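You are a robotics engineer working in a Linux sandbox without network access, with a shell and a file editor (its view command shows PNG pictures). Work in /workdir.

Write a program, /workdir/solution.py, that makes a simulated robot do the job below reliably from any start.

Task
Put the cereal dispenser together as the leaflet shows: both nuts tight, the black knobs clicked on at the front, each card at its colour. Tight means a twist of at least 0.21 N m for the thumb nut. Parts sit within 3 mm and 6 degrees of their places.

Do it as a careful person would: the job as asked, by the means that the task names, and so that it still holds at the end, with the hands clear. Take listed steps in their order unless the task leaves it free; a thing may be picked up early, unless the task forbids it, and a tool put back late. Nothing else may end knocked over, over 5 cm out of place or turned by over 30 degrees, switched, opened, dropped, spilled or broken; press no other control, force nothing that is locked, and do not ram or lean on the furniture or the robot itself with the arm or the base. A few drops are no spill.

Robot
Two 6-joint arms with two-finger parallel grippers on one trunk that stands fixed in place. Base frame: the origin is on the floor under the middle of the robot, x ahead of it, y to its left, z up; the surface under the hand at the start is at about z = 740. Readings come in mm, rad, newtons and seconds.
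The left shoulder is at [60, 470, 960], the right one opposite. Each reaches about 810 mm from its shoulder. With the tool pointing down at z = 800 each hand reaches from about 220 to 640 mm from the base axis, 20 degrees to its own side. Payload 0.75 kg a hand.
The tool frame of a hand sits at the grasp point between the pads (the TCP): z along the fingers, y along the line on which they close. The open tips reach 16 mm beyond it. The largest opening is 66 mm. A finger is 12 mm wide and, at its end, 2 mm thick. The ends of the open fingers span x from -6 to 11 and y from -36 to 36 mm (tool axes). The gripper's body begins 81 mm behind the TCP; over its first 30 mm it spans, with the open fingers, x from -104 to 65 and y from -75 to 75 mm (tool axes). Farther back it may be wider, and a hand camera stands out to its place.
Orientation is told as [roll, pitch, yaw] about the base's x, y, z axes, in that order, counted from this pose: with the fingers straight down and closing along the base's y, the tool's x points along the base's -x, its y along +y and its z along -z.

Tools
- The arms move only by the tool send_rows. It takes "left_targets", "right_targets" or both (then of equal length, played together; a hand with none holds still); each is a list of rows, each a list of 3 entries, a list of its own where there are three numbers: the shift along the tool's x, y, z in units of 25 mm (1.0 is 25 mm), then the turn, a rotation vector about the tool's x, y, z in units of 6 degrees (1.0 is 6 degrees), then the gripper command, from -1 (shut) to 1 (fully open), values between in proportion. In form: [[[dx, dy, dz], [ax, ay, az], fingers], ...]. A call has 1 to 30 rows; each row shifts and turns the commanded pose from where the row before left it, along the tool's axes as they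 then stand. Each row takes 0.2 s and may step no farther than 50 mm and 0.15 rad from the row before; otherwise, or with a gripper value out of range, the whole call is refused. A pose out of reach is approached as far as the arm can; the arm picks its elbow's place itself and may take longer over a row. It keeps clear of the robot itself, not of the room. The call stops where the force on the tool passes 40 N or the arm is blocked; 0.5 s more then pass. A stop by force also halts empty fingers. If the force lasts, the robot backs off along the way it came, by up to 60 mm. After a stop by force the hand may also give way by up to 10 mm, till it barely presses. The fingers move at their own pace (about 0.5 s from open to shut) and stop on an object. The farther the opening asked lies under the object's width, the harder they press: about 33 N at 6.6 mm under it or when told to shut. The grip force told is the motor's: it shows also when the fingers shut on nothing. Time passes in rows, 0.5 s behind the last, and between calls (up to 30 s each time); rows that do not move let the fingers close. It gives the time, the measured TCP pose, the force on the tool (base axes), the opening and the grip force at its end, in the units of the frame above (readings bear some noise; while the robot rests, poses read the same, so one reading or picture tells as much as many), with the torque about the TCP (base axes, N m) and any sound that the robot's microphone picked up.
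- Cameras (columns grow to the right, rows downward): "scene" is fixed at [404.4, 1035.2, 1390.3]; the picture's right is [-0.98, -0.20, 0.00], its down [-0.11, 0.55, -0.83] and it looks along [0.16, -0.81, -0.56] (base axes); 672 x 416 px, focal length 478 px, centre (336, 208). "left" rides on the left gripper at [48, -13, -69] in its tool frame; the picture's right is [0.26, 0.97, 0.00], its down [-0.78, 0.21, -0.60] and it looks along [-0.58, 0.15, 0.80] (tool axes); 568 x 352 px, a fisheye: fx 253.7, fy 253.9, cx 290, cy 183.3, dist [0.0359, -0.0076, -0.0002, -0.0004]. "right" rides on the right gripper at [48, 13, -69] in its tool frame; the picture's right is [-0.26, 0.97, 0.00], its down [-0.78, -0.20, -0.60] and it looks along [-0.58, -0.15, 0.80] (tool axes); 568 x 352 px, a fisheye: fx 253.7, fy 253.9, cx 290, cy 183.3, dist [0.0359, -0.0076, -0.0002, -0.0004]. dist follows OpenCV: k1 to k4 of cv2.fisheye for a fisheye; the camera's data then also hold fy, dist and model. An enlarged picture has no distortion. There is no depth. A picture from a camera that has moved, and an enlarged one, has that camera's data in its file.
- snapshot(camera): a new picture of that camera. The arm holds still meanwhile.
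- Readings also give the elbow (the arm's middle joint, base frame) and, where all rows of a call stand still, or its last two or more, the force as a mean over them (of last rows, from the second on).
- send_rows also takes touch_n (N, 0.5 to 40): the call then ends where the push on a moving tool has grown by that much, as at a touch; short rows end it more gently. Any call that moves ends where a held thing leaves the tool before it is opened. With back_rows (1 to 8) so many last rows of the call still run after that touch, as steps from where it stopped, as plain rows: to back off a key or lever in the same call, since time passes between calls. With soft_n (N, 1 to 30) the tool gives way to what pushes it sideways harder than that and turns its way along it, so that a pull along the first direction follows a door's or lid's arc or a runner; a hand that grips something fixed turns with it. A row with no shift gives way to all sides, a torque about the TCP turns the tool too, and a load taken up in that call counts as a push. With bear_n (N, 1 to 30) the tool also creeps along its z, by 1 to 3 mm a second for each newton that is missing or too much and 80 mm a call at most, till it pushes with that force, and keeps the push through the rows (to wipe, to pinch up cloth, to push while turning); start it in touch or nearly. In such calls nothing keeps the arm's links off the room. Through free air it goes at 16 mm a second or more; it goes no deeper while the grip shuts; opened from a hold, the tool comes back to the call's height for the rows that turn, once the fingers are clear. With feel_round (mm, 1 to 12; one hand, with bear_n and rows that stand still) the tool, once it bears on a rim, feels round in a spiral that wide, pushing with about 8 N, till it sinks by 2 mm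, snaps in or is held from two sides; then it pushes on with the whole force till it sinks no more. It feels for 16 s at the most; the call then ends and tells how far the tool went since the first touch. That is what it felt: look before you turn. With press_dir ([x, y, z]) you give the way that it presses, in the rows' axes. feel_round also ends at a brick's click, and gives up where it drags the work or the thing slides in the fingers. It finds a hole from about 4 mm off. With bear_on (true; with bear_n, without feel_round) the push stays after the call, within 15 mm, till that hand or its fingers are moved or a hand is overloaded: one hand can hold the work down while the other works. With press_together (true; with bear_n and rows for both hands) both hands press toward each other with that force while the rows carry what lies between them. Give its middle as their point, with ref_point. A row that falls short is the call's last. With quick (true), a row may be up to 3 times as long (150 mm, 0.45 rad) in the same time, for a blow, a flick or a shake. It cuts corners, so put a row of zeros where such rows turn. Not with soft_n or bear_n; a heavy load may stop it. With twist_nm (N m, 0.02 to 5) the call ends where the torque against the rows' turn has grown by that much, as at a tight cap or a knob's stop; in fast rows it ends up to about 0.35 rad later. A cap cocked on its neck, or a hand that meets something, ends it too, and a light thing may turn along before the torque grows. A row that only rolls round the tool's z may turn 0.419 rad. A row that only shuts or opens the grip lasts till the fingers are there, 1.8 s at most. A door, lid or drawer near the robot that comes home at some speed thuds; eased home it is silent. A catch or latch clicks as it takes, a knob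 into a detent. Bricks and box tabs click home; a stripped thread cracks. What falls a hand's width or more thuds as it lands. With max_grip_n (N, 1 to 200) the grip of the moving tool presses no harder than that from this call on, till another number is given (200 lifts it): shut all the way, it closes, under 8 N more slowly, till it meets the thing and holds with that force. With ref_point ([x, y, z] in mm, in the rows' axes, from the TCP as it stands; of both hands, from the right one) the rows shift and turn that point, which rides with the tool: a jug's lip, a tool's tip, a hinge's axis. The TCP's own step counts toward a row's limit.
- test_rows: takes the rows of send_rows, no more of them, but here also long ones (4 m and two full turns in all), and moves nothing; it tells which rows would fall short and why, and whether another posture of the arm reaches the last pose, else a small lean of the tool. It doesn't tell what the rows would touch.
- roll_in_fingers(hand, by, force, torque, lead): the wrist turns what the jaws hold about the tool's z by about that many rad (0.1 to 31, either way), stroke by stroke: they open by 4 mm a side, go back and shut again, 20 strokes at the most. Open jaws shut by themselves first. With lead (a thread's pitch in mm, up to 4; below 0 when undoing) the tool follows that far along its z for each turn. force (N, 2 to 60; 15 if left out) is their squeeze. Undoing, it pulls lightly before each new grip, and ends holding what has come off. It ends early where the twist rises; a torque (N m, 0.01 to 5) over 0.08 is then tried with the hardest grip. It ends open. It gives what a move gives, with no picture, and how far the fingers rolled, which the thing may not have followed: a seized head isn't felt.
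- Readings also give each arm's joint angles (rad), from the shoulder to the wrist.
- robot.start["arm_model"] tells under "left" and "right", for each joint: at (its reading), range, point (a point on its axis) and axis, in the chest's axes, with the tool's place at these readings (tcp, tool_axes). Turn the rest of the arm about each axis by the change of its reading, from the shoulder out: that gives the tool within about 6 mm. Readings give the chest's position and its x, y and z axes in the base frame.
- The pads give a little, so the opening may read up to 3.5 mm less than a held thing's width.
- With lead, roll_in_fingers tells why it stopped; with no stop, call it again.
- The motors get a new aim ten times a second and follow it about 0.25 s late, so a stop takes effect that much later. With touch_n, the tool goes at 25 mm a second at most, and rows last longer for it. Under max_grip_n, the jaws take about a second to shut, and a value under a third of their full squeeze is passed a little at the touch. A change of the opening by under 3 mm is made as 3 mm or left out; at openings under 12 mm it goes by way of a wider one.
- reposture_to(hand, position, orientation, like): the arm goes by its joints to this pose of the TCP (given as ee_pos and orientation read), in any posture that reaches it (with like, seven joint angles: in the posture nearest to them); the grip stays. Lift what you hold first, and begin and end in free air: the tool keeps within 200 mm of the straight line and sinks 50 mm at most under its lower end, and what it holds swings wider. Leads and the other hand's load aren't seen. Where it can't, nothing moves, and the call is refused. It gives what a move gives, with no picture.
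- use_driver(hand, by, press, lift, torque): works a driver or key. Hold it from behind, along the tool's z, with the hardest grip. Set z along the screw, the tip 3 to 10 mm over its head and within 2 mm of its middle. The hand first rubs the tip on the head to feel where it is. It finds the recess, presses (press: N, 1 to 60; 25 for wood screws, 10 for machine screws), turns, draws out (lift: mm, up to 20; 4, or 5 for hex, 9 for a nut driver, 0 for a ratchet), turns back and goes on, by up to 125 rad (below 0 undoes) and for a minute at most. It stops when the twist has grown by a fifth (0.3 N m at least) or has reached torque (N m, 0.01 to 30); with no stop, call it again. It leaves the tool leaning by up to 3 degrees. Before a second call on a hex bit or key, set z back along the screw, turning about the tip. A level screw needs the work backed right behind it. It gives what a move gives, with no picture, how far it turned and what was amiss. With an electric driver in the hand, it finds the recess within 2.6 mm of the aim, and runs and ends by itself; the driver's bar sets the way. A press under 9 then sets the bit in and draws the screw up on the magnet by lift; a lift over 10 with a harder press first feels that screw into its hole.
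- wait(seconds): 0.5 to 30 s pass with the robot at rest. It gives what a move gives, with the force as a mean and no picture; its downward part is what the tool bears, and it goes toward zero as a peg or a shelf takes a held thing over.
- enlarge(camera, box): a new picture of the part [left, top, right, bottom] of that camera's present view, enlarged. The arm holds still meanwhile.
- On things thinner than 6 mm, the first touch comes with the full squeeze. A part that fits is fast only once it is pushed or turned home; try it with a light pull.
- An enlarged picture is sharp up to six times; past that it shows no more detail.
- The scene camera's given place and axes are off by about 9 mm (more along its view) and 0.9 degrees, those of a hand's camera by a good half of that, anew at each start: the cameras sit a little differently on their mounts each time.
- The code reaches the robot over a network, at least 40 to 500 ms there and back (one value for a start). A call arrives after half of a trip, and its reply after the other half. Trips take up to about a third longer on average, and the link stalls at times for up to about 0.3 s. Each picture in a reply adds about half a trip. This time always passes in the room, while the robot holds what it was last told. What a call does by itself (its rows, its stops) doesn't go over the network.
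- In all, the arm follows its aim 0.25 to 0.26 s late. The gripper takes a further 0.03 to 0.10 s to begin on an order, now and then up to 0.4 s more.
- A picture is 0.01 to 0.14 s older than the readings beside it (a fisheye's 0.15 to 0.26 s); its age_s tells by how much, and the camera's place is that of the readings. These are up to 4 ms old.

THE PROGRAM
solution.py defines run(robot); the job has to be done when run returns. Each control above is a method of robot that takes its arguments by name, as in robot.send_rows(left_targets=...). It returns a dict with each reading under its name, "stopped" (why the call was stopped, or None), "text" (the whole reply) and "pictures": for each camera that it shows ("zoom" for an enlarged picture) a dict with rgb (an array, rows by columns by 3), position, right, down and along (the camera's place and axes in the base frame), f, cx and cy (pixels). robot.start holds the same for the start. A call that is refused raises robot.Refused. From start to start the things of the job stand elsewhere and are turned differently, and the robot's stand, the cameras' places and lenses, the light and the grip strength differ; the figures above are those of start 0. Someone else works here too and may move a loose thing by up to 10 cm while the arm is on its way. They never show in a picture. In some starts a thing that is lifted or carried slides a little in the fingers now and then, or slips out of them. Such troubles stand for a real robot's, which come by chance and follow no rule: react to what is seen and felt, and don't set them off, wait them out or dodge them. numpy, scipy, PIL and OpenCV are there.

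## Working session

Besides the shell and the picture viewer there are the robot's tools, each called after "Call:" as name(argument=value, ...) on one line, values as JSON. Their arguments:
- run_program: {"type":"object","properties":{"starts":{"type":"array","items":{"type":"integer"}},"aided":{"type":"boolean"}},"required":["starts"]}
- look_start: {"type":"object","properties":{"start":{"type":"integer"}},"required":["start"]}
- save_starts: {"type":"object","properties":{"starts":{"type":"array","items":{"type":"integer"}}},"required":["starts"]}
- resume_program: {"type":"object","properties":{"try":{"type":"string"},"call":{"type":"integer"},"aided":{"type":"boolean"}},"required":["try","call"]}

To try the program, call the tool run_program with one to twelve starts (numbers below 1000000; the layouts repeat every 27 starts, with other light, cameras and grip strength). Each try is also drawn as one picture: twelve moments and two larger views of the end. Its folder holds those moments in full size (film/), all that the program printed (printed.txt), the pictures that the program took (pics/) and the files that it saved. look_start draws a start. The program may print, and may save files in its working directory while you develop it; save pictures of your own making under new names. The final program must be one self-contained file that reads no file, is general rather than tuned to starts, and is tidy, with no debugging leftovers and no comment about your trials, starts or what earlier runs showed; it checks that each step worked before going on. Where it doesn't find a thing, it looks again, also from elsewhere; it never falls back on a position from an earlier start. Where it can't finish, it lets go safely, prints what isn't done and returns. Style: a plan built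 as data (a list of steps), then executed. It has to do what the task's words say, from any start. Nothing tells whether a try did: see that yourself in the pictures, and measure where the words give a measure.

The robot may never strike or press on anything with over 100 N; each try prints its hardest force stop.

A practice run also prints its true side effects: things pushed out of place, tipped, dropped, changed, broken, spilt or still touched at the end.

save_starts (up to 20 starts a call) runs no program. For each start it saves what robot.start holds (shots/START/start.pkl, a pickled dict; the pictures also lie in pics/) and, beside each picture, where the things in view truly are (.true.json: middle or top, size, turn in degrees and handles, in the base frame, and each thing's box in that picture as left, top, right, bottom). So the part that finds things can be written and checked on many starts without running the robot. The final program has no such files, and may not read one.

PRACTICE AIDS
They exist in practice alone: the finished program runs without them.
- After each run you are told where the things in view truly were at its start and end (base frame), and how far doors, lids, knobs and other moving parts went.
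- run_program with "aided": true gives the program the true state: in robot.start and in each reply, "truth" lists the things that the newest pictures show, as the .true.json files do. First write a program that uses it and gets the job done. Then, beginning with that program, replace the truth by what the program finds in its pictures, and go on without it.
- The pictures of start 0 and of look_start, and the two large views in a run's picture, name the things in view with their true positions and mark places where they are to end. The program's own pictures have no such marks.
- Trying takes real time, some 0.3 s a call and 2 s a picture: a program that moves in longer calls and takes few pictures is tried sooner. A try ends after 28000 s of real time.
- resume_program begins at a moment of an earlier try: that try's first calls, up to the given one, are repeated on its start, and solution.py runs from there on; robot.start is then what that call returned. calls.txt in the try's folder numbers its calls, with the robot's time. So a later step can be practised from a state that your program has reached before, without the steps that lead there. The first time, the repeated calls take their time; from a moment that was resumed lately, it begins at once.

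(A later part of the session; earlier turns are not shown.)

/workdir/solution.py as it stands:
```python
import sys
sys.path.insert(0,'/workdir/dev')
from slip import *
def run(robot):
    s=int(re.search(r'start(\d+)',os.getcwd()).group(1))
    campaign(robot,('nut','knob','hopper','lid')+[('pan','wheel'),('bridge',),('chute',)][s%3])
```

Call:
run_program(starts=[108,109,110,111,112,113,114,115,116,117,118,119], aided=true)

```text
start 108: the program ran to its end; ended at 1521 s after 920 calls; force stops 0; side effects: cd wheel1 on the floor; picture: runs/054_start108/film.png
truly, at the start (base frame, mm): cereal stand middle [657.0, 136.0, 806.0], turned 164.0 degrees; crumb pan middle [319.0, 144.0, 749.0], turned -85.0 degrees; bridge board middle [441.0, 114.0, 746.0], turned -94.0 degrees; cereal chute middle [493.0, 314.0, 782.0], turned -77.0 degrees; paddle wheel middle [368.0, 357.0, 760.0], turned -81.0 degrees; cereal hopper middle [617.0, 316.0, 789.0], turned -171.0 degrees; hopper lid middle [597.0, 456.0, 756.0], turned 24.0 degrees; cereal chute middle [480.0, -99.0, 782.0], turned -95.0 degrees; paddle wheel middle [333.0, -96.0, 760.0], turned -52.0 degrees; cereal hopper middle [594.0, -62.0, 789.0], turned 121.0 degrees; hopper lid middle [742.0, -230.0, 756.0], turned 96.0 degrees; name card middle [390.0, -282.0, 766.0], turned -95.0 degrees; name card middle [438.0, -286.0, 766.0], turned -95.0 degrees; thumb nut middle [382.0, 292.0, 747.0], turned -89.0 degrees; wheel knob middle [480.0, 453.0, 751.0], turned 130.0 degrees; thumb nut middle [309.0, -15.0, 747.0], turned -59.0 degrees
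truly, at the end (base frame, mm): cereal stand middle [426.0, -1.0, 806.0], turned -91.0 degrees; crumb pan middle [447.0, -3.0, 756.0], turned -91.0 degrees; bridge board middle [445.0, -1.0, 851.0], turned -91.0 degrees; cereal chute middle [445.0, 57.0, 875.0], turned -91.0 degrees; paddle wheel middle [368.0, 357.0, 760.0], turned -81.0 degrees; cereal hopper middle [617.0, 316.0, 789.0], turned -171.0 degrees; hopper lid middle [597.0, 456.0, 756.0], turned 24.0 degrees; cereal chute middle [444.0, -59.0, 875.0], turned -91.0 degrees; cereal hopper middle [546.0, -275.0, 789.0], turned -180.0 degrees; hopper lid middle [742.0, -230.0, 756.0], turned 96.0 degrees; name card middle [373.0, 58.0, 769.0], turned -91.0 degrees; name card middle [371.0, -58.0, 769.0], turned -91.0 degrees; thumb nut middle [448.0, 123.0, 872.0], turned -107.0 degrees; wheel knob middle [480.0, 453.0, 751.0], turned 130.0 degrees; thumb nut middle [404.0, -82.0, 762.0], turned -67.0 degrees; wheel knob middle [543.0, -188.0, 751.0], turned 91.0 degrees

start 109: the program ran to its end; ended at 704 s after 489 calls; force stops 0; side effects: none; picture: runs/054_start109/film.png
truly, at the start (base frame, mm): cereal stand middle [535.0, -70.0, 806.0], turned -90.0 degrees; crumb pan middle [315.0, -88.0, 749.0], turned -87.0 degrees; bridge board middle [402.0, -104.0, 746.0], turned -88.0 degrees; cereal chute middle [596.0, 130.0, 782.0], turned -129.0 degrees; paddle wheel middle [330.0, 159.0, 760.0], turned -59.0 degrees; cereal hopper middle [681.0, -62.0, 789.0], turned 23.0 degrees; hopper lid middle [584.0, 302.0, 756.0], turned 178.0 degrees; cereal chute middle [317.0, -362.0, 782.0], turned -164.0 degrees; paddle wheel middle [381.0, -285.0, 760.0], turned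 -90.0 degrees; cereal hopper middle [713.0, -240.0, 789.0], turned -66.0 degrees; hopper lid middle [616.0, -441.0, 756.0], turned 59.0 degrees; name card middle [461.0, -515.0, 766.0], turned -84.0 degrees; name card middle [509.0, -510.0, 766.0], turned -84.0 degrees; thumb nut middle [310.0, 70.0, 747.0], turned -59.0 degrees; wheel knob middle [447.0, 188.0, 751.0], turned 15.0 degrees; thumb nut middle [292.0, -241.0, 747.0], turned -90.0 degrees
truly, at the end (base frame, mm): cereal stand middle [415.0, -5.0, 806.0], turned -86.0 degrees; crumb pan middle [435.0, -4.0, 756.0], turned -86.0 degrees; bridge board middle [513.0, 271.0, 766.0], turned 31.0 degrees; cereal chute middle [596.0, 130.0, 782.0], turned -129.0 degrees; paddle wheel middle [366.0, 424.0, 760.0], turned -104.0 degrees; cereal hopper middle [681.0, -62.0, 789.0], turned 23.0 degrees; hopper lid middle [584.0, 302.0, 756.0], turned 178.0 degrees; cereal chute middle [317.0, -362.0, 782.0], turned -164.0 degrees; paddle wheel middle [381.0, -285.0, 760.0], turned -90.0 degrees; cereal hopper middle [713.0, -240.0, 789.0], turned -66.0 degrees; hopper lid middle [616.0, -441.0, 756.0], turned 59.0 degrees; name card middle [357.0, 49.0, 769.0], turned -86.0 degrees; name card middle [365.0, -66.0, 769.0], turned -86.0 degrees; thumb nut middle [310.0, 70.0, 747.0], turned -59.0 degrees; wheel knob middle [457.0, 172.0, 751.0], turned -13.0 degrees; thumb nut middle [292.0, -241.0, 747.0], turned -90.0 degrees

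start 110: the program ran to its end; ended at 2251 s after 1416 calls; force stops 0; side effects: cd lid1 was dropped, not set down; cd nut1 was dropped, not set down; cd nut0 was dropped, not set down; cd hopper1 was dropped, not set down; cd chute1 was dropped, not set down; cd hopper0 was dropped, not set down; picture: runs/054_start110/film.png
truly, at the start (base frame, mm): cereal stand middle [473.0, -111.0, 806.0], turned -91.0 degrees; crumb pan middle [266.0, -140.0, 749.0], turned -97.0 degrees; bridge board middle [361.0, -120.0, 746.0], turned -90.0 degrees; cereal chute middle [625.0, -101.0, 782.0], turned 92.0 degrees; paddle wheel middle [311.0, 129.0, 760.0], turned -91.0 degrees; cereal hopper middle [503.0, 147.0, 789.0], turned -31.0 degrees; hopper lid middle [394.0, 380.0, 756.0], turned 67.0 degrees; cereal chute middle [483.0, -318.0, 782.0], turned 59.0 degrees; paddle wheel middle [317.0, -355.0, 760.0], turned -98.0 degrees; cereal hopper middle [620.0, -346.0, 789.0], turned 38.0 degrees; hopper lid middle [545.0, -496.0, 756.0], turned -167.0 degrees; name card middle [312.0, -493.0, 766.0], turned -94.0 degrees; name card middle [360.0, -497.0, 766.0], turned -94.0 degrees; thumb nut middle [258.0, 38.0, 747.0], turned -87.0 degrees; wheel knob middle [398.0, 135.0, 751.0], turned -6.0 degrees; thumb nut middle [287.0, -279.0, 747.0], turned 13.0 degrees
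truly, at the end (base frame, mm): cereal stand middle [427.0, -9.0, 806.0], turned -88.0 degrees; crumb pan middle [448.0, -7.0, 756.0], turned -88.0 degrees; bridge board middle [448.0, -9.0, 851.0], turned -88.0 degrees; cereal chute middle [446.0, 48.0, 875.0], turned 91.0 degrees; paddle wheel middle [437.0, 49.0, 888.0], turned -89.0 degrees; cereal hopper middle [446.0, 48.0, 958.0], turned 2.0 degrees; hopper lid middle [447.0, 48.0, 1016.0], turned 92.0 degrees; cereal chute middle [450.0, -67.0, 875.0], turned 91.0 degrees; paddle wheel middle [442.0, -68.0, 888.0], turned -89.0 degrees; cereal hopper middle [450.0, -67.0, 958.0], turned 91.0 degrees; hopper lid middle [450.0, -67.0, 1016.0], turned -179.0 degrees; name card middle [372.0, 48.0, 769.0], turned -88.0 degrees; name card middle [375.0, -69.0, 769.0], turned -88.0 degrees; thumb nut middle [444.0, 116.0, 872.0], turned -165.0 degrees; wheel knob middle [405.0, -68.0, 888.0], turned -89.0 degrees; thumb nut middle [451.0, -133.0, 872.0], turned 48.0 degrees

start 111: the program ran to its end; ended at 1793 s after 1027 calls; force stops 0; side effects: none; picture: runs/054_start111/film.png
truly, at the start (base frame, mm): cereal stand middle [621.0, -137.0, 806.0], turned 176.0 degrees; crumb pan middle [313.0, -86.0, 749.0], turned -84.0 degrees; bridge board middle [410.0, -100.0, 746.0], turned -95.0 degrees; cereal chute middle [336.0, 237.0, 782.0], turned 100.0 degrees; paddle wheel middle [397.0, 131.0, 760.0], turned -118.0 degrees; cereal hopper middle [529.0, 137.0, 789.0], turned -120.0 degrees; hopper lid middle [484.0, 384.0, 756.0], turned -15.0 degrees; cereal chute middle [519.0, -269.0, 782.0], turned 49.0 degrees; paddle wheel middle [384.0, -328.0, 760.0], turned -95.0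 degrees; cereal hopper middle [690.0, -310.0, 789.0], turned -73.0 degrees; hopper lid middle [592.0, -519.0, 756.0], turned 136.0 degrees; name card middle [344.0, -462.0, 766.0], turned -64.0 degrees; name card middle [387.0, -441.0, 766.0], turned -64.0 degrees; thumb nut middle [324.0, 53.0, 747.0], turned -95.0 degrees; wheel knob middle [460.0, 242.0, 751.0], turned -132.0 degrees; thumb nut middle [306.0, -260.0, 747.0], turned 66.0 degrees
truly, at the end (base frame, mm): cereal stand middle [419.0, -14.0, 806.0], turned -93.0 degrees; crumb pan middle [437.0, -16.0, 756.0], turned -93.0 degrees; bridge board middle [440.0, -14.0, 851.0], turned -93.0 degrees; cereal chute middle [443.0, 44.0, 875.0], turned 87.0 degrees; paddle wheel middle [434.0, 44.0, 888.0], turned -93.0 degrees; cereal hopper middle [381.0, 469.0, 789.0], turned -105.0 degrees; hopper lid middle [484.0, 386.0, 756.0], turned -14.0 degrees; cereal chute middle [437.0, -73.0, 875.0], turned 87.0 degrees; paddle wheel middle [429.0, -73.0, 888.0], turned -93.0 degrees; cereal hopper middle [538.0, -314.0, 788.0], turned -50.0 degrees; hopper lid middle [592.0, -519.0, 756.0], turned 136.0 degrees; name card middle [368.0, 46.0, 769.0], turned -93.0 degrees; name card middle [362.0, -70.0, 769.0], turned -93.0 degrees; thumb nut middle [329.0, -6.0, 747.0], turned -118.0 degrees; wheel knob middle [630.0, 260.0, 756.0], turned -69.0 degrees; thumb nut middle [433.0, -140.0, 872.0], turned 71.0 degrees

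start 112: the program ran to its end; ended at 1945 s after 1237 calls; force stops 0; side effects: none; picture: runs/054_start112/film.png
truly, at the start (base frame, mm): cereal stand middle [574.0, -85.0, 806.0], turned 1.0 degrees; crumb pan middle [280.0, -130.0, 749.0], turned -90.0 degrees; bridge board middle [368.0, -138.0, 746.0], turned -84.0 degrees; cereal chute middle [450.0, 75.0, 782.0], turned 126.0 degrees; paddle wheel middle [325.0, 91.0, 760.0], turned -85.0 degrees; cereal hopper middle [579.0, 57.0, 789.0], turned -90.0 degrees; hopper lid middle [546.0, 227.0, 756.0], turned 75.0 degrees; cereal chute middle [356.0, -628.0, 782.0], turned 34.0 degrees; paddle wheel middle [331.0, -338.0, 760.0], turned -98.0 degrees; cereal hopper middle [531.0, -363.0, 789.0], turned -147.0 degrees; hopper lid middle [570.0, -574.0, 756.0], turned -167.0 degrees; name card middle [295.0, -485.0, 766.0], turned -75.0 degrees; name card middle [341.0, -473.0, 766.0], turned -75.0 degrees; thumb nut middle [282.0, 157.0, 747.0], turned -113.0 degrees; wheel knob middle [386.0, 174.0, 751.0], turned -70.0 degrees; thumb nut middle [244.0, -273.0, 747.0], turned -104.0 degrees
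truly, at the end (base frame, mm):

start 113: the program ran to its end; ended at 958 s after 559 calls; force stops 0; side effects: none; picture: runs/054_start113/film.png
truly, at the start (base frame, mm): cereal stand middle [567.0, -26.0, 806.0], turned 24.0 degrees; crumb pan middle [255.0, -65.0, 749.0], turned -91.0 degrees; bridge board middle [350.0, -53.0, 746.0], turned -85.0 degrees; cereal chute middle [324.0, 300.0, 782.0], turned 169.0 degrees; paddle wheel middle [347.0, 145.0, 760.0], turned -88.0 degrees; cereal hopper middle [526.0, 172.0, 789.0], turned -71.0 degrees; hopper lid middle [506.0, 399.0, 756.0], turned -41.0 degrees; cereal chute middle [327.0, -309.0, 782.0], turned 107.0 degrees; paddle wheel middle [330.0, -235.0, 760.0], turned -90.0 degrees; cereal hopper middle [544.0, -229.0, 789.0], turned -113.0 degrees; hopper lid middle [597.0, -387.0, 756.0], turned -146.0 degrees; name card middle [414.0, -407.0, 766.0], turned -106.0 degrees; name card middle [460.0, -421.0, 766.0], turned -106.0 degrees; thumb nut middle [259.0, 112.0, 747.0], turned -81.0 degrees; wheel knob middle [427.0, 231.0, 751.0], turned -80.0 degrees; thumb nut middle [247.0, -285.0, 747.0], turned 89.0 degrees
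truly, at the end (base frame, mm): cereal stand middle [415.0, 2.0, 806.0], turned -87.0 degrees; crumb pan middle [435.0, 2.0, 756.0], turned -88.0 degrees; bridge board middle [436.0, 3.0, 851.0], turned -87.0 degrees; cereal chute middle [235.0, 148.0, 769.0], turned 170.0 degrees; paddle wheel middle [539.0, 245.0, 760.0], turned -134.0 degrees; cereal hopper middle [512.0, 377.0, 789.0], turned 30.0 degrees; hopper lid middle [370.0, 328.0, 756.0], turned -60.0 degrees; cereal chute middle [327.0, -309.0, 782.0], turned 107.0 degrees; paddle wheel middle [330.0, -235.0, 760.0], turned -90.0 degrees; cereal hopper middle [544.0, -229.0, 789.0], turned -113.0 degrees; hopper lid middle [597.0, -387.0, 756.0], turned -146.0 degrees; name card middle [359.0, 57.0, 769.0], turned -88.0 degrees; name card middle [364.0, -58.0, 769.0], turned -87.0 degrees; thumb nut middle [429.0, 128.0, 872.0], turned -74.0 degrees; wheel knob middle [359.0, 544.0, 751.0], turned -36.0 degrees; thumb nut middle [273.0, -260.0, 747.0], turned 99.0 degrees

start 114: the program ran to its end; ended at 1683 s after 1089 calls; force stops 0; side effects: cd nut0 on the floor; cd nut1 was dropped, not set down; cd hopper0 was dropped, not set down; cd hopper1 was dropped, not set down; cd nut0 was dropped, not set down; picture: runs/054_start114/film.png
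truly, at the start (base frame, mm): cereal stand middle [594.0, -126.0, 806.0], turned -29.0 degrees; crumb pan middle [280.0, -107.0, 749.0], turned -90.0 degrees; bridge board middle [371.0, -132.0, 746.0], turned -97.0 degrees; cereal chute middle [302.0, 231.0, 782.0], turned -179.0 degrees; paddle wheel middle [347.0, 114.0, 760.0], turned -98.0 degrees; cereal hopper middle [581.0, 89.0, 789.0], turned 108.0 degrees; hopper lid middle [557.0, 269.0, 756.0], turned -110.0 degrees; cereal chute middle [441.0, -330.0, 782.0], turned -105.0 degrees; paddle wheel middle [318.0, -351.0, 760.0], turned -106.0 degrees; cereal hopper middle [609.0, -371.0, 789.0], turned -82.0 degrees; hopper lid middle [566.0, -542.0, 756.0], turned 97.0 degrees; name card middle [312.0, -477.0, 766.0], turned -86.0 degrees; name card middle [360.0, -473.0, 766.0], turned -86.0 degrees; thumb nut middle [253.0, 85.0, 747.0], turned 97.0 degrees; wheel knob middle [458.0, 102.0, 751.0], turned -65.0 degrees; thumb nut middle [288.0, -265.0, 747.0], turned -82.0 degrees
truly, at the end (base frame, mm): cereal stand middle [424.0, -13.0, 806.0], turned -86.0 degrees; crumb pan middle [445.0, -13.0, 756.0], turned -87.0 degrees; bridge board middle [443.0, -11.0, 851.0], turned 94.0 degrees; cereal chute middle [439.0, 47.0, 875.0], turned -87.0 degrees; paddle wheel middle [431.0, 47.0, 888.0], turned 93.0 degrees; cereal hopper middle [485.0, 172.0, 788.0], turned 60.0 degrees; hopper lid middle [560.0, 296.0, 756.0], turned -116.0 degrees; cereal chute middle [447.0, -69.0, 875.0], turned -86.0 degrees; paddle wheel middle [438.0, -69.0, 888.0], turned 93.0 degrees; cereal hopper middle [447.0, -68.0, 958.0], turned -86.0 degrees; hopper lid middle [566.0, -542.0, 756.0], turned 97.0 degrees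; name card middle [366.0, 42.0, 769.0], turned -87.0 degrees; name card middle [374.0, -74.0, 769.0], turned -87.0 degrees; wheel knob middle [401.0, -71.0, 888.0], turned -87.0 degrees; thumb nut middle [451.0, -136.0, 872.0], turned -159.0 degrees; wheel knob middle [394.0, 45.0, 888.0], turned 93.0 degrees

start 115: the program ran to its end; ended at 2935 s after 1527 calls; force stops 0; side effects: bb bar tipped; bb bar was pushed out of place; cd bridge was dropped, not set down; cd lid1 was dropped, not set down; cd hopper0 was dropped, not set down; cd nut1 was dropped, not set down; picture: runs/054_start115/film.png
truly, at the start (base frame, mm): cereal stand middle [486.0, 124.0, 806.0], turned -87.0 degrees; crumb pan middle [284.0, 95.0, 749.0], turned -92.0 degrees; bridge board middle [361.0, 80.0, 746.0], turned -90.0 degrees; cereal chute middle [491.0, 362.0, 782.0], turned 146.0 degrees; paddle wheel middle [341.0, 282.0, 760.0], turned -91.0 degrees; cereal hopper middle [637.0, 115.0, 789.0], turned 12.0 degrees; hopper lid middle [578.0, 478.0, 756.0], turned -90.0 degrees; cereal chute middle [461.0, -115.0, 782.0], turned -94.0 degrees; paddle wheel middle [359.0, -117.0, 760.0], turned -88.0 degrees; cereal hopper middle [564.0, -120.0, 789.0], turned -81.0 degrees; hopper lid middle [529.0, -301.0, 756.0], turned -111.0 degrees; name card middle [369.0, -338.0, 766.0], turned -125.0 degrees; name card middle [408.0, -366.0, 766.0], turned -125.0 degrees; thumb nut middle [251.0, 242.0, 747.0], turned -120.0 degrees; wheel knob middle [397.0, 397.0, 751.0], turned 73.0 degrees; thumb nut middle [250.0, -57.0, 747.0], turned -86.0 degrees
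truly, at the end (base frame, mm): cereal stand middle [420.0, 18.0, 806.0], turned -93.0 degrees; crumb pan middle [439.0, 17.0, 756.0], turned -93.0 degrees; bridge board middle [440.0, 18.0, 851.0], turned -93.0 degrees; cereal chute middle [443.0, 75.0, 875.0], turned 87.0 degrees; paddle wheel middle [432.0, 75.0, 888.0], turned -93.0 degrees; cereal hopper middle [443.0, 75.0, 958.0], turned -3.0 degrees; hopper lid middle [443.0, 74.0, 1016.0], turned 177.0 degrees; cereal chute middle [437.0, -40.0, 875.0], turned -92.0 degrees; paddle wheel middle [427.0, -40.0, 888.0], turned -92.0 degrees; cereal hopper middle [536.0, 3.0, 787.0], turned -36.0 degrees; hopper lid middle [292.0, -202.0, 756.0], turned -2.0 degrees; name card middle [369.0, 79.0, 769.0], turned -93.0 degrees; name card middle [363.0, -36.0, 769.0], turned -93.0 degrees; thumb nut middle [446.0, 142.0, 872.0], turned -122.0 degrees; wheel knob middle [394.0, 77.0, 888.0], turned 87.0 degrees; thumb nut middle [433.0, -108.0, 872.0], turned -118.0 degrees

start 116: the program ran to its end; ended at 2215 s after 1319 calls; force stops 0; side effects: cd hopper1 was dropped, not set down; cd lid1 was dropped, not set down; cd chute1 was dropped, not set down; cd lid0 was dropped, not set down; cd hopper0 was dropped, not set down; picture: runs/054_start116/film.png
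truly, at the start (base frame, mm): cereal stand middle [573.0, -50.0, 806.0], turned -86.0 degrees; crumb pan middle [312.0, -59.0, 749.0], turned -83.0 degrees; bridge board middle [418.0, -104.0, 746.0], turned -96.0 degrees; cereal chute middle [338.0, 222.0, 782.0], turned 165.0 degrees; paddle wheel middle [427.0, 102.0, 760.0], turned -75.0 degrees; cereal hopper middle [569.0, 184.0, 789.0], turned -4.0 degrees; hopper lid middle [485.0, 370.0, 756.0], turned 141.0 degrees; cereal chute middle [542.0, -318.0, 782.0], turned 88.0 degrees; paddle wheel middle [378.0, -297.0, 760.0], turned -102.0 degrees; cereal hopper middle [649.0, -290.0, 789.0], turned 159.0 degrees; hopper lid middle [684.0, -454.0, 756.0], turned 98.0 degrees; name card middle [472.0, -424.0, 766.0], turned -94.0 degrees; name card middle [520.0, -427.0, 766.0], turned -94.0 degrees; thumb nut middle [325.0, 80.0, 747.0], turned -82.0 degrees; wheel knob middle [459.0, 201.0, 751.0], turned 60.0 degrees; thumb nut middle [320.0, -212.0, 747.0], turned -104.0 degrees
truly, at the end (base frame, mm): cereal stand middle [430.0, -2.0, 806.0], turned -90.0 degrees; crumb pan middle [450.0, -3.0, 756.0], turned -90.0 degrees; bridge board middle [450.0, -3.0, 851.0], turned 90.0 degrees; cereal chute middle [451.0, 55.0, 875.0], turned -90.0 degrees; paddle wheel middle [443.0, 54.0, 888.0], turned -91.0 degrees; cereal hopper middle [452.0, 55.0, 958.0], turned 0.0 degrees; hopper lid middle [452.0, 55.0, 1016.0], turned 0.0 degrees; cereal chute middle [451.0, -61.0, 875.0], turned 91.0 degrees; paddle wheel middle [442.0, -62.0, 888.0], turned -89.0 degrees; cereal hopper middle [451.0, -61.0, 958.0], turned 1.0 degrees; hopper lid middle [451.0, -60.0, 1016.0], turned -179.0 degrees; name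 card middle [376.0, 55.0, 769.0], turned -90.0 degrees; name card middle [376.0, -61.0, 769.0], turned -90.0 degrees; thumb nut middle [450.0, 123.0, 872.0], turned -47.0 degrees; wheel knob middle [405.0, -62.0, 888.0], turned -90.0 degrees; thumb nut middle [451.0, -127.0, 872.0], turned -107.0 degrees

start 117: the program ran to its end; ended at 2579 s after 1372 calls; force stops 0; side effects: none; picture: runs/054_start117/film.png
truly, at the start (base frame, mm): cereal stand middle [622.0, -99.0, 806.0], turned -178.0 degrees; crumb pan middle [305.0, -14.0, 749.0], turned -90.0 degrees; bridge board middle [405.0, 11.0, 746.0], turned -91.0 degrees; cereal chute middle [390.0, 280.0, 782.0], turned 176.0 degrees; paddle wheel middle [339.0, 207.0, 760.0], turned -93.0 degrees; cereal hopper middle [570.0, 158.0, 789.0], turned 148.0 degrees; hopper lid middle [527.0, 431.0, 756.0], turned 159.0 degrees; cereal chute middle [477.0, -527.0, 782.0], turned -20.0 degrees; paddle wheel middle [364.0, -238.0, 760.0], turned -79.0 degrees; cereal hopper middle [557.0, -245.0, 789.0], turned 177.0 degrees; hopper lid middle [635.0, -431.0, 756.0], turned 159.0 degrees; name card middle [323.0, -357.0, 766.0], turned -83.0 degrees; name card middle [371.0, -351.0, 766.0], turned -83.0 degrees; thumb nut middle [316.0, 130.0, 747.0], turned -99.0 degrees; wheel knob middle [467.0, 206.0, 751.0], turned 4.0 degrees; thumb nut middle [367.0, -167.0, 747.0], turned -27.0 degrees
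truly, at the end (base frame, mm): cereal stand middle [420.0, 0.0, 806.0], turned -91.0 degrees; crumb pan middle [441.0, 0.0, 756.0], turned 89.0 degrees; bridge board middle [441.0, 1.0, 851.0], turned -91.0 degrees; cereal chute middle [443.0, 59.0, 875.0], turned -91.0 degrees; paddle wheel middle [435.0, 60.0, 888.0], turned -91.0 degrees; cereal hopper middle [422.0, 435.0, 787.0], turned 124.0 degrees; hopper lid middle [532.0, 430.0, 756.0], turned 159.0 degrees; cereal chute middle [440.0, -57.0, 875.0], turned -92.0 degrees; paddle wheel middle [431.0, -58.0, 888.0], turned -92.0 degrees; cereal hopper middle [557.0, -245.0, 789.0], turned 177.0 degrees; hopper lid middle [635.0, -431.0, 756.0], turned 159.0 degrees; name card middle [368.0, 60.0, 769.0], turned -91.0 degrees; name card middle [365.0, -57.0, 769.0], turned -91.0 degrees; thumb nut middle [443.0, 125.0, 872.0], turned -64.0 degrees; wheel knob middle [634.0, 46.0, 756.0], turned 148.0 degrees; thumb nut middle [438.0, -125.0, 872.0], turned 27.0 degrees

start 118: the program ran to its end; ended at 402 s after 233 calls; force stops 0; side effects: none; picture: runs/054_start118/film.png
truly, at the start (base frame, mm): cereal stand middle [605.0, -141.0, 806.0], turned -26.0 degrees; crumb pan middle [286.0, -121.0, 749.0], turned -91.0 degrees; bridge board middle [393.0, -121.0, 746.0], turned -90.0 degrees; cereal chute middle [430.0, 91.0, 782.0], turned -61.0 degrees; paddle wheel middle [327.0, 79.0, 760.0], turned -87.0 degrees; cereal hopper middle [557.0, 87.0, 789.0], turned -93.0 degrees; hopper lid middle [316.0, 188.0, 756.0], turned -91.0 degrees; cereal chute middle [300.0, -411.0, 782.0], turned 157.0 degrees; paddle wheel middle [332.0, -324.0, 760.0], turned -92.0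 degrees; cereal hopper middle [626.0, -359.0, 789.0], turned -90.0 degrees; hopper lid middle [463.0, -543.0, 756.0], turned -141.0 degrees; name card middle [478.0, -385.0, 766.0], turned -112.0 degrees; name card middle [523.0, -403.0, 766.0], turned -112.0 degrees; thumb nut middle [250.0, 23.0, 747.0], turned -85.0 degrees; wheel knob middle [502.0, 178.0, 751.0], turned -99.0 degrees; thumb nut middle [249.0, -272.0, 747.0], turned -24.0 degrees
truly, at the end (base frame, mm): cereal stand middle [405.0, -9.0, 806.0], turned -83.0 degrees; crumb pan middle [286.0, -121.0, 749.0], turned -91.0 degrees; bridge board middle [428.0, 329.0, 746.0], turned 16.0 degrees; cereal chute middle [417.0, -242.0, 782.0], turned -14.0 degrees; paddle wheel middle [271.0, 76.0, 760.0], turned -120.0 degrees; cereal hopper middle [558.0, 247.0, 789.0], turned -135.0 degrees; hopper lid middle [269.0, 185.0, 756.0], turned -120.0 degrees; cereal chute middle [300.0, -411.0, 782.0], turned 157.0 degrees; paddle wheel middle [332.0, -324.0, 760.0], turned -92.0 degrees; cereal hopper middle [626.0, -359.0, 789.0], turned -90.0 degrees; hopper lid middle [463.0, -543.0, 756.0], turned -141.0 degrees; name card middle [478.0, -385.0, 766.0], turned -112.0 degrees; name card middle [523.0, -403.0, 766.0], turned -112.0 degrees; wheel knob middle [439.0, 244.0, 751.0], turned 172.0 degrees; thumb nut middle [249.0, -272.0, 747.0], turned -24.0 degrees; wheel knob middle [464.0, -301.0, 751.0], turned 93.0 degrees

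start 119: the program ran to its end; ended at 1562 s after 754 calls; force stops 0; side effects: none; picture: runs/054_start119/film.png
truly, at the start (base frame, mm): cereal stand middle [644.0, -172.0, 806.0], turned -22.0 degrees; crumb pan middle [314.0, -181.0, 749.0], turned -88.0 degrees; bridge board middle [424.0, -150.0, 746.0], turned -90.0 degrees; cereal chute middle [473.0, 48.0, 782.0], turned -99.0 degrees; paddle wheel middle [371.0, 85.0, 760.0], turned -60.0 degrees; cereal hopper middle [603.0, 99.0, 789.0], turned -18.0 degrees; hopper lid middle [600.0, 255.0, 756.0], turned 135.0 degrees; cereal chute middle [320.0, -474.0, 782.0], turned 74.0 degrees; paddle wheel middle [344.0, -391.0, 760.0], turned -92.0 degrees; cereal hopper middle [628.0, -422.0, 789.0], turned -62.0 degrees; hopper lid middle [691.0, -586.0, 756.0], turned -127.0 degrees; name card middle [457.0, -441.0, 766.0], turned -93.0 degrees; name card middle [505.0, -444.0, 766.0], turned -93.0 degrees; thumb nut middle [301.0, -31.0, 747.0], turned -9.0 degrees; wheel knob middle [487.0, 148.0, 751.0], turned -85.0 degrees; thumb nut middle [317.0, -325.0, 747.0], turned -117.0 degrees
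truly, at the end (base frame, mm): cereal stand middle [421.0, 1.0, 806.0], turned -88.0 degrees; crumb pan middle [441.0, 3.0, 756.0], turned -88.0 degrees; bridge board middle [442.0, 2.0, 851.0], turned 92.0 degrees; cereal chute middle [419.0, 267.0, 782.0], turned -120.0 degrees; paddle wheel middle [287.0, 244.0, 760.0], turned -135.0 degrees; cereal hopper middle [603.0, 99.0, 789.0], turned -18.0 degrees; hopper lid middle [600.0, 255.0, 756.0], turned 135.0 degrees; cereal chute middle [426.0, -432.0, 769.0], turned 176.0 degrees; paddle wheel middle [343.0, -390.0, 760.0], turned -92.0 degrees; cereal hopper middle [628.0, -422.0, 789.0], turned -62.0 degrees; hopper lid middle [691.0, -586.0, 756.0], turned -127.0 degrees; name card middle [365.0, 57.0, 769.0], turned -88.0 degrees; name card middle [368.0, -59.0, 769.0], turned -88.0 degrees; thumb nut middle [418.0, 96.0, 864.0], turned 22.0 degrees; wheel knob middle [504.0, 338.0, 751.0], turned -50.0 degrees; thumb nut middle [446.0, -123.0, 872.0], turned 109.0 degrees
```

```bash
cd /workdir && ls runs | tail -15 && for s in 108 109 110 111 112 113 114 115 116 117 118 119; do echo "== $s"; grep -h "DROP\|SAY\|FAILED\|ERROR" runs/054_$s/log.txt | cut -c1-220 | head -40; done
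```

```text
053_start117
053_start118
053_start119
054_start108
054_start109
054_start110
054_start111
054_start112
054_start113
054_start114
054_start115
054_start116
054_start117
054_start118
054_start119
== 108
== 109
== 110
== 111
== 112
== 113
== 114
== 115
== 116
== 117
== 118
== 119grep: runs/054_108/log.txt: No such file or directory
grep: runs/054_109/log.txt: No such file or directory
grep: runs/054_110/log.txt: No such file or directory
grep: runs/054_111/log.txt: No such file or directory
grep: runs/054_112/log.txt: No such file or directory
grep: runs/054_113/log.txt: No such file or directory
grep: runs/054_114/log.txt: No such file or directory
grep: runs/054_115/log.txt: No such file or directory
grep: runs/054_116/log.txt: No such file or directory
grep: runs/054_117/log.txt: No such file or directory
grep: runs/054_118/log.txt: No such file or directory
grep: runs/054_119/log.txt: No such file or directory
```

```bash
cd /workdir && wc -l src/*.py && cat dev/build.py && cat dev/stub.py && cat dev/slip.py
```

```text
   136 src/a_geometry.py
   138 src/b_shapes.py
   237 src/c_parts.py
   266 src/d_vision.py
   317 src/e_arm.py
   195 src/f_world.py
   187 src/g_room.py
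   438 src/h_looks.py
   274 src/i_grips.py
   371 src/j_moves.py
   177 src/k_stand.py
    79 src/l_nuts.py
   134 src/m_knobs.py
   209 src/n_steps.py
  3158 total
import glob,re,ast,sys
HEAD='''"""Put the cereal dispenser together with two arms.

The parts are found by fitting their edges to the pictures. The same fits calibrate the arms and the
cameras, in one Kalman filter. The stand is drawn to where both hands reach it, and then the steps of
the leaflet follow, as listed in PLAN at the end of this file.
"""

'''
parts=[''.join(l for l in open(f) if not l.rstrip().endswith('#dbg')).strip('\n') for f in sorted(glob.glob('/workdir/src/[a-z]_*.py'))]
s=HEAD+'\n\n\n'.join(parts)+'\n'
ast.parse(s); assert not re.search(r'\bnote\(|DEV\b|dump_views|keep_case|#dbg',s)
open(sys.argv[1] if sys.argv[1:] else '/workdir/solution.py','w').write(s); print(s.count('\n'),'lines')
import sys
sys.path.insert(0,'/workdir/dev')
from harness import *
def run(robot):
    drive(robot)
"""Practice only: lets carried parts go in mid-carry, to exercise the recovery."""
from harness import *
NM={'nut':'thumb nut','knob':'wheel knob','chute':'cereal chute','hopper':'cereal hopper','lid':'hopper lid','wheel':'paddle wheel','pan':'crumb pan','bridge':'bridge board','card':'name card'}
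def inject(names,seed,lo=4,hi=14):
    rng=np.random.default_rng(seed); plain=lib.move
    def move(arm,path,speed,**how):
        t=arm.held
        if not (t and path is not None and speed==150 and t.kind.name in names and not getattr(t,'dropped',0) and any(f.name in('bring_over',) for f in traceback.extract_stack())): return plain(arm,path,speed,**how)
        qs=arm.paced(np.array([arm.q,*path]),speed)
        if len(qs)<lo+5: return plain(arm,path,speed,**how)
        k=int(rng.integers(lo,min(hi,len(qs)-4)+1)); t.dropped=1
        rows=arm.rows
        arm.paced=lambda *a:qs[:k+1]
        arm.rows=lambda *a:[[r[0],r[1],1.0 if i>=k else r[2]] for i,r in enumerate(rows(*a))]
        arm.follow(qs[:k+1],speed,learn=False)
        del arm.paced,arm.rows
        arm.read(arm.robot.wait(seconds=2)); arm.grip(0); p=t.middle; r=arm.robot
        r.snapshot(camera=arm.side); T=list(r.truth); r.snapshot(camera='scene'); T+=r.truth
        u=min((u for u in T if u['name']==NM[t.kind.name]),key=lambda u:norm(np.array(u['centre'][:2])-p[:2]),default=None)
        note('DROP',t.kind.name,f'row {k}/{len(qs)} from',p.round(),'to',u and (u['centre'],u['yaw'],u['tilt'],u['foot_top_z']))
        raise Trouble('dropped')
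    lib.move=move
def campaign(robot,names):
    s=int(re.search(r'start(\d+)',os.getcwd()).group(1))
    inject(names,s); lib.print=lambda *a:note('SAY',*a)
    w=begin(robot)
    try:
        for k,step in enumerate(lib.PLAN[:-1]):
            if 'tight' in step.name: continue
            note('STEP',k,step.name); last=None; said=[]
            for _ in range(8):
                try:
                    if last: recover(w,last)
                    step.action(w,*step.details); last=None; break
                except (Trouble,w.robot.Refused) as e:
                    note('SAY',step.name,e); last=e; said.append(str(e))
                    if str(e)=='dropped': save(w,f'drop_{k}_{w.robot.n}.pkl')
                    if 'not found again' in str(e) or said.count(str(e))>2: break
            if last:
                note('FAILED',k,step.name); save(w,f'fail_{k}_{w.robot.n}.pkl')
                bad=[t for t in w.things if getattr(t,'dropped',0) and not t.done]
                if not bad or bad[0].kind.name not in ('nut','knob','pan','lid'): break
                empty_hands(w); w.things.remove(bad[0])
            save(w,f'state_{k}_{w.robot.n}.pkl')
    except Exception: note('ERROR',traceback.format_exc())
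    note('END',brief(w))
```

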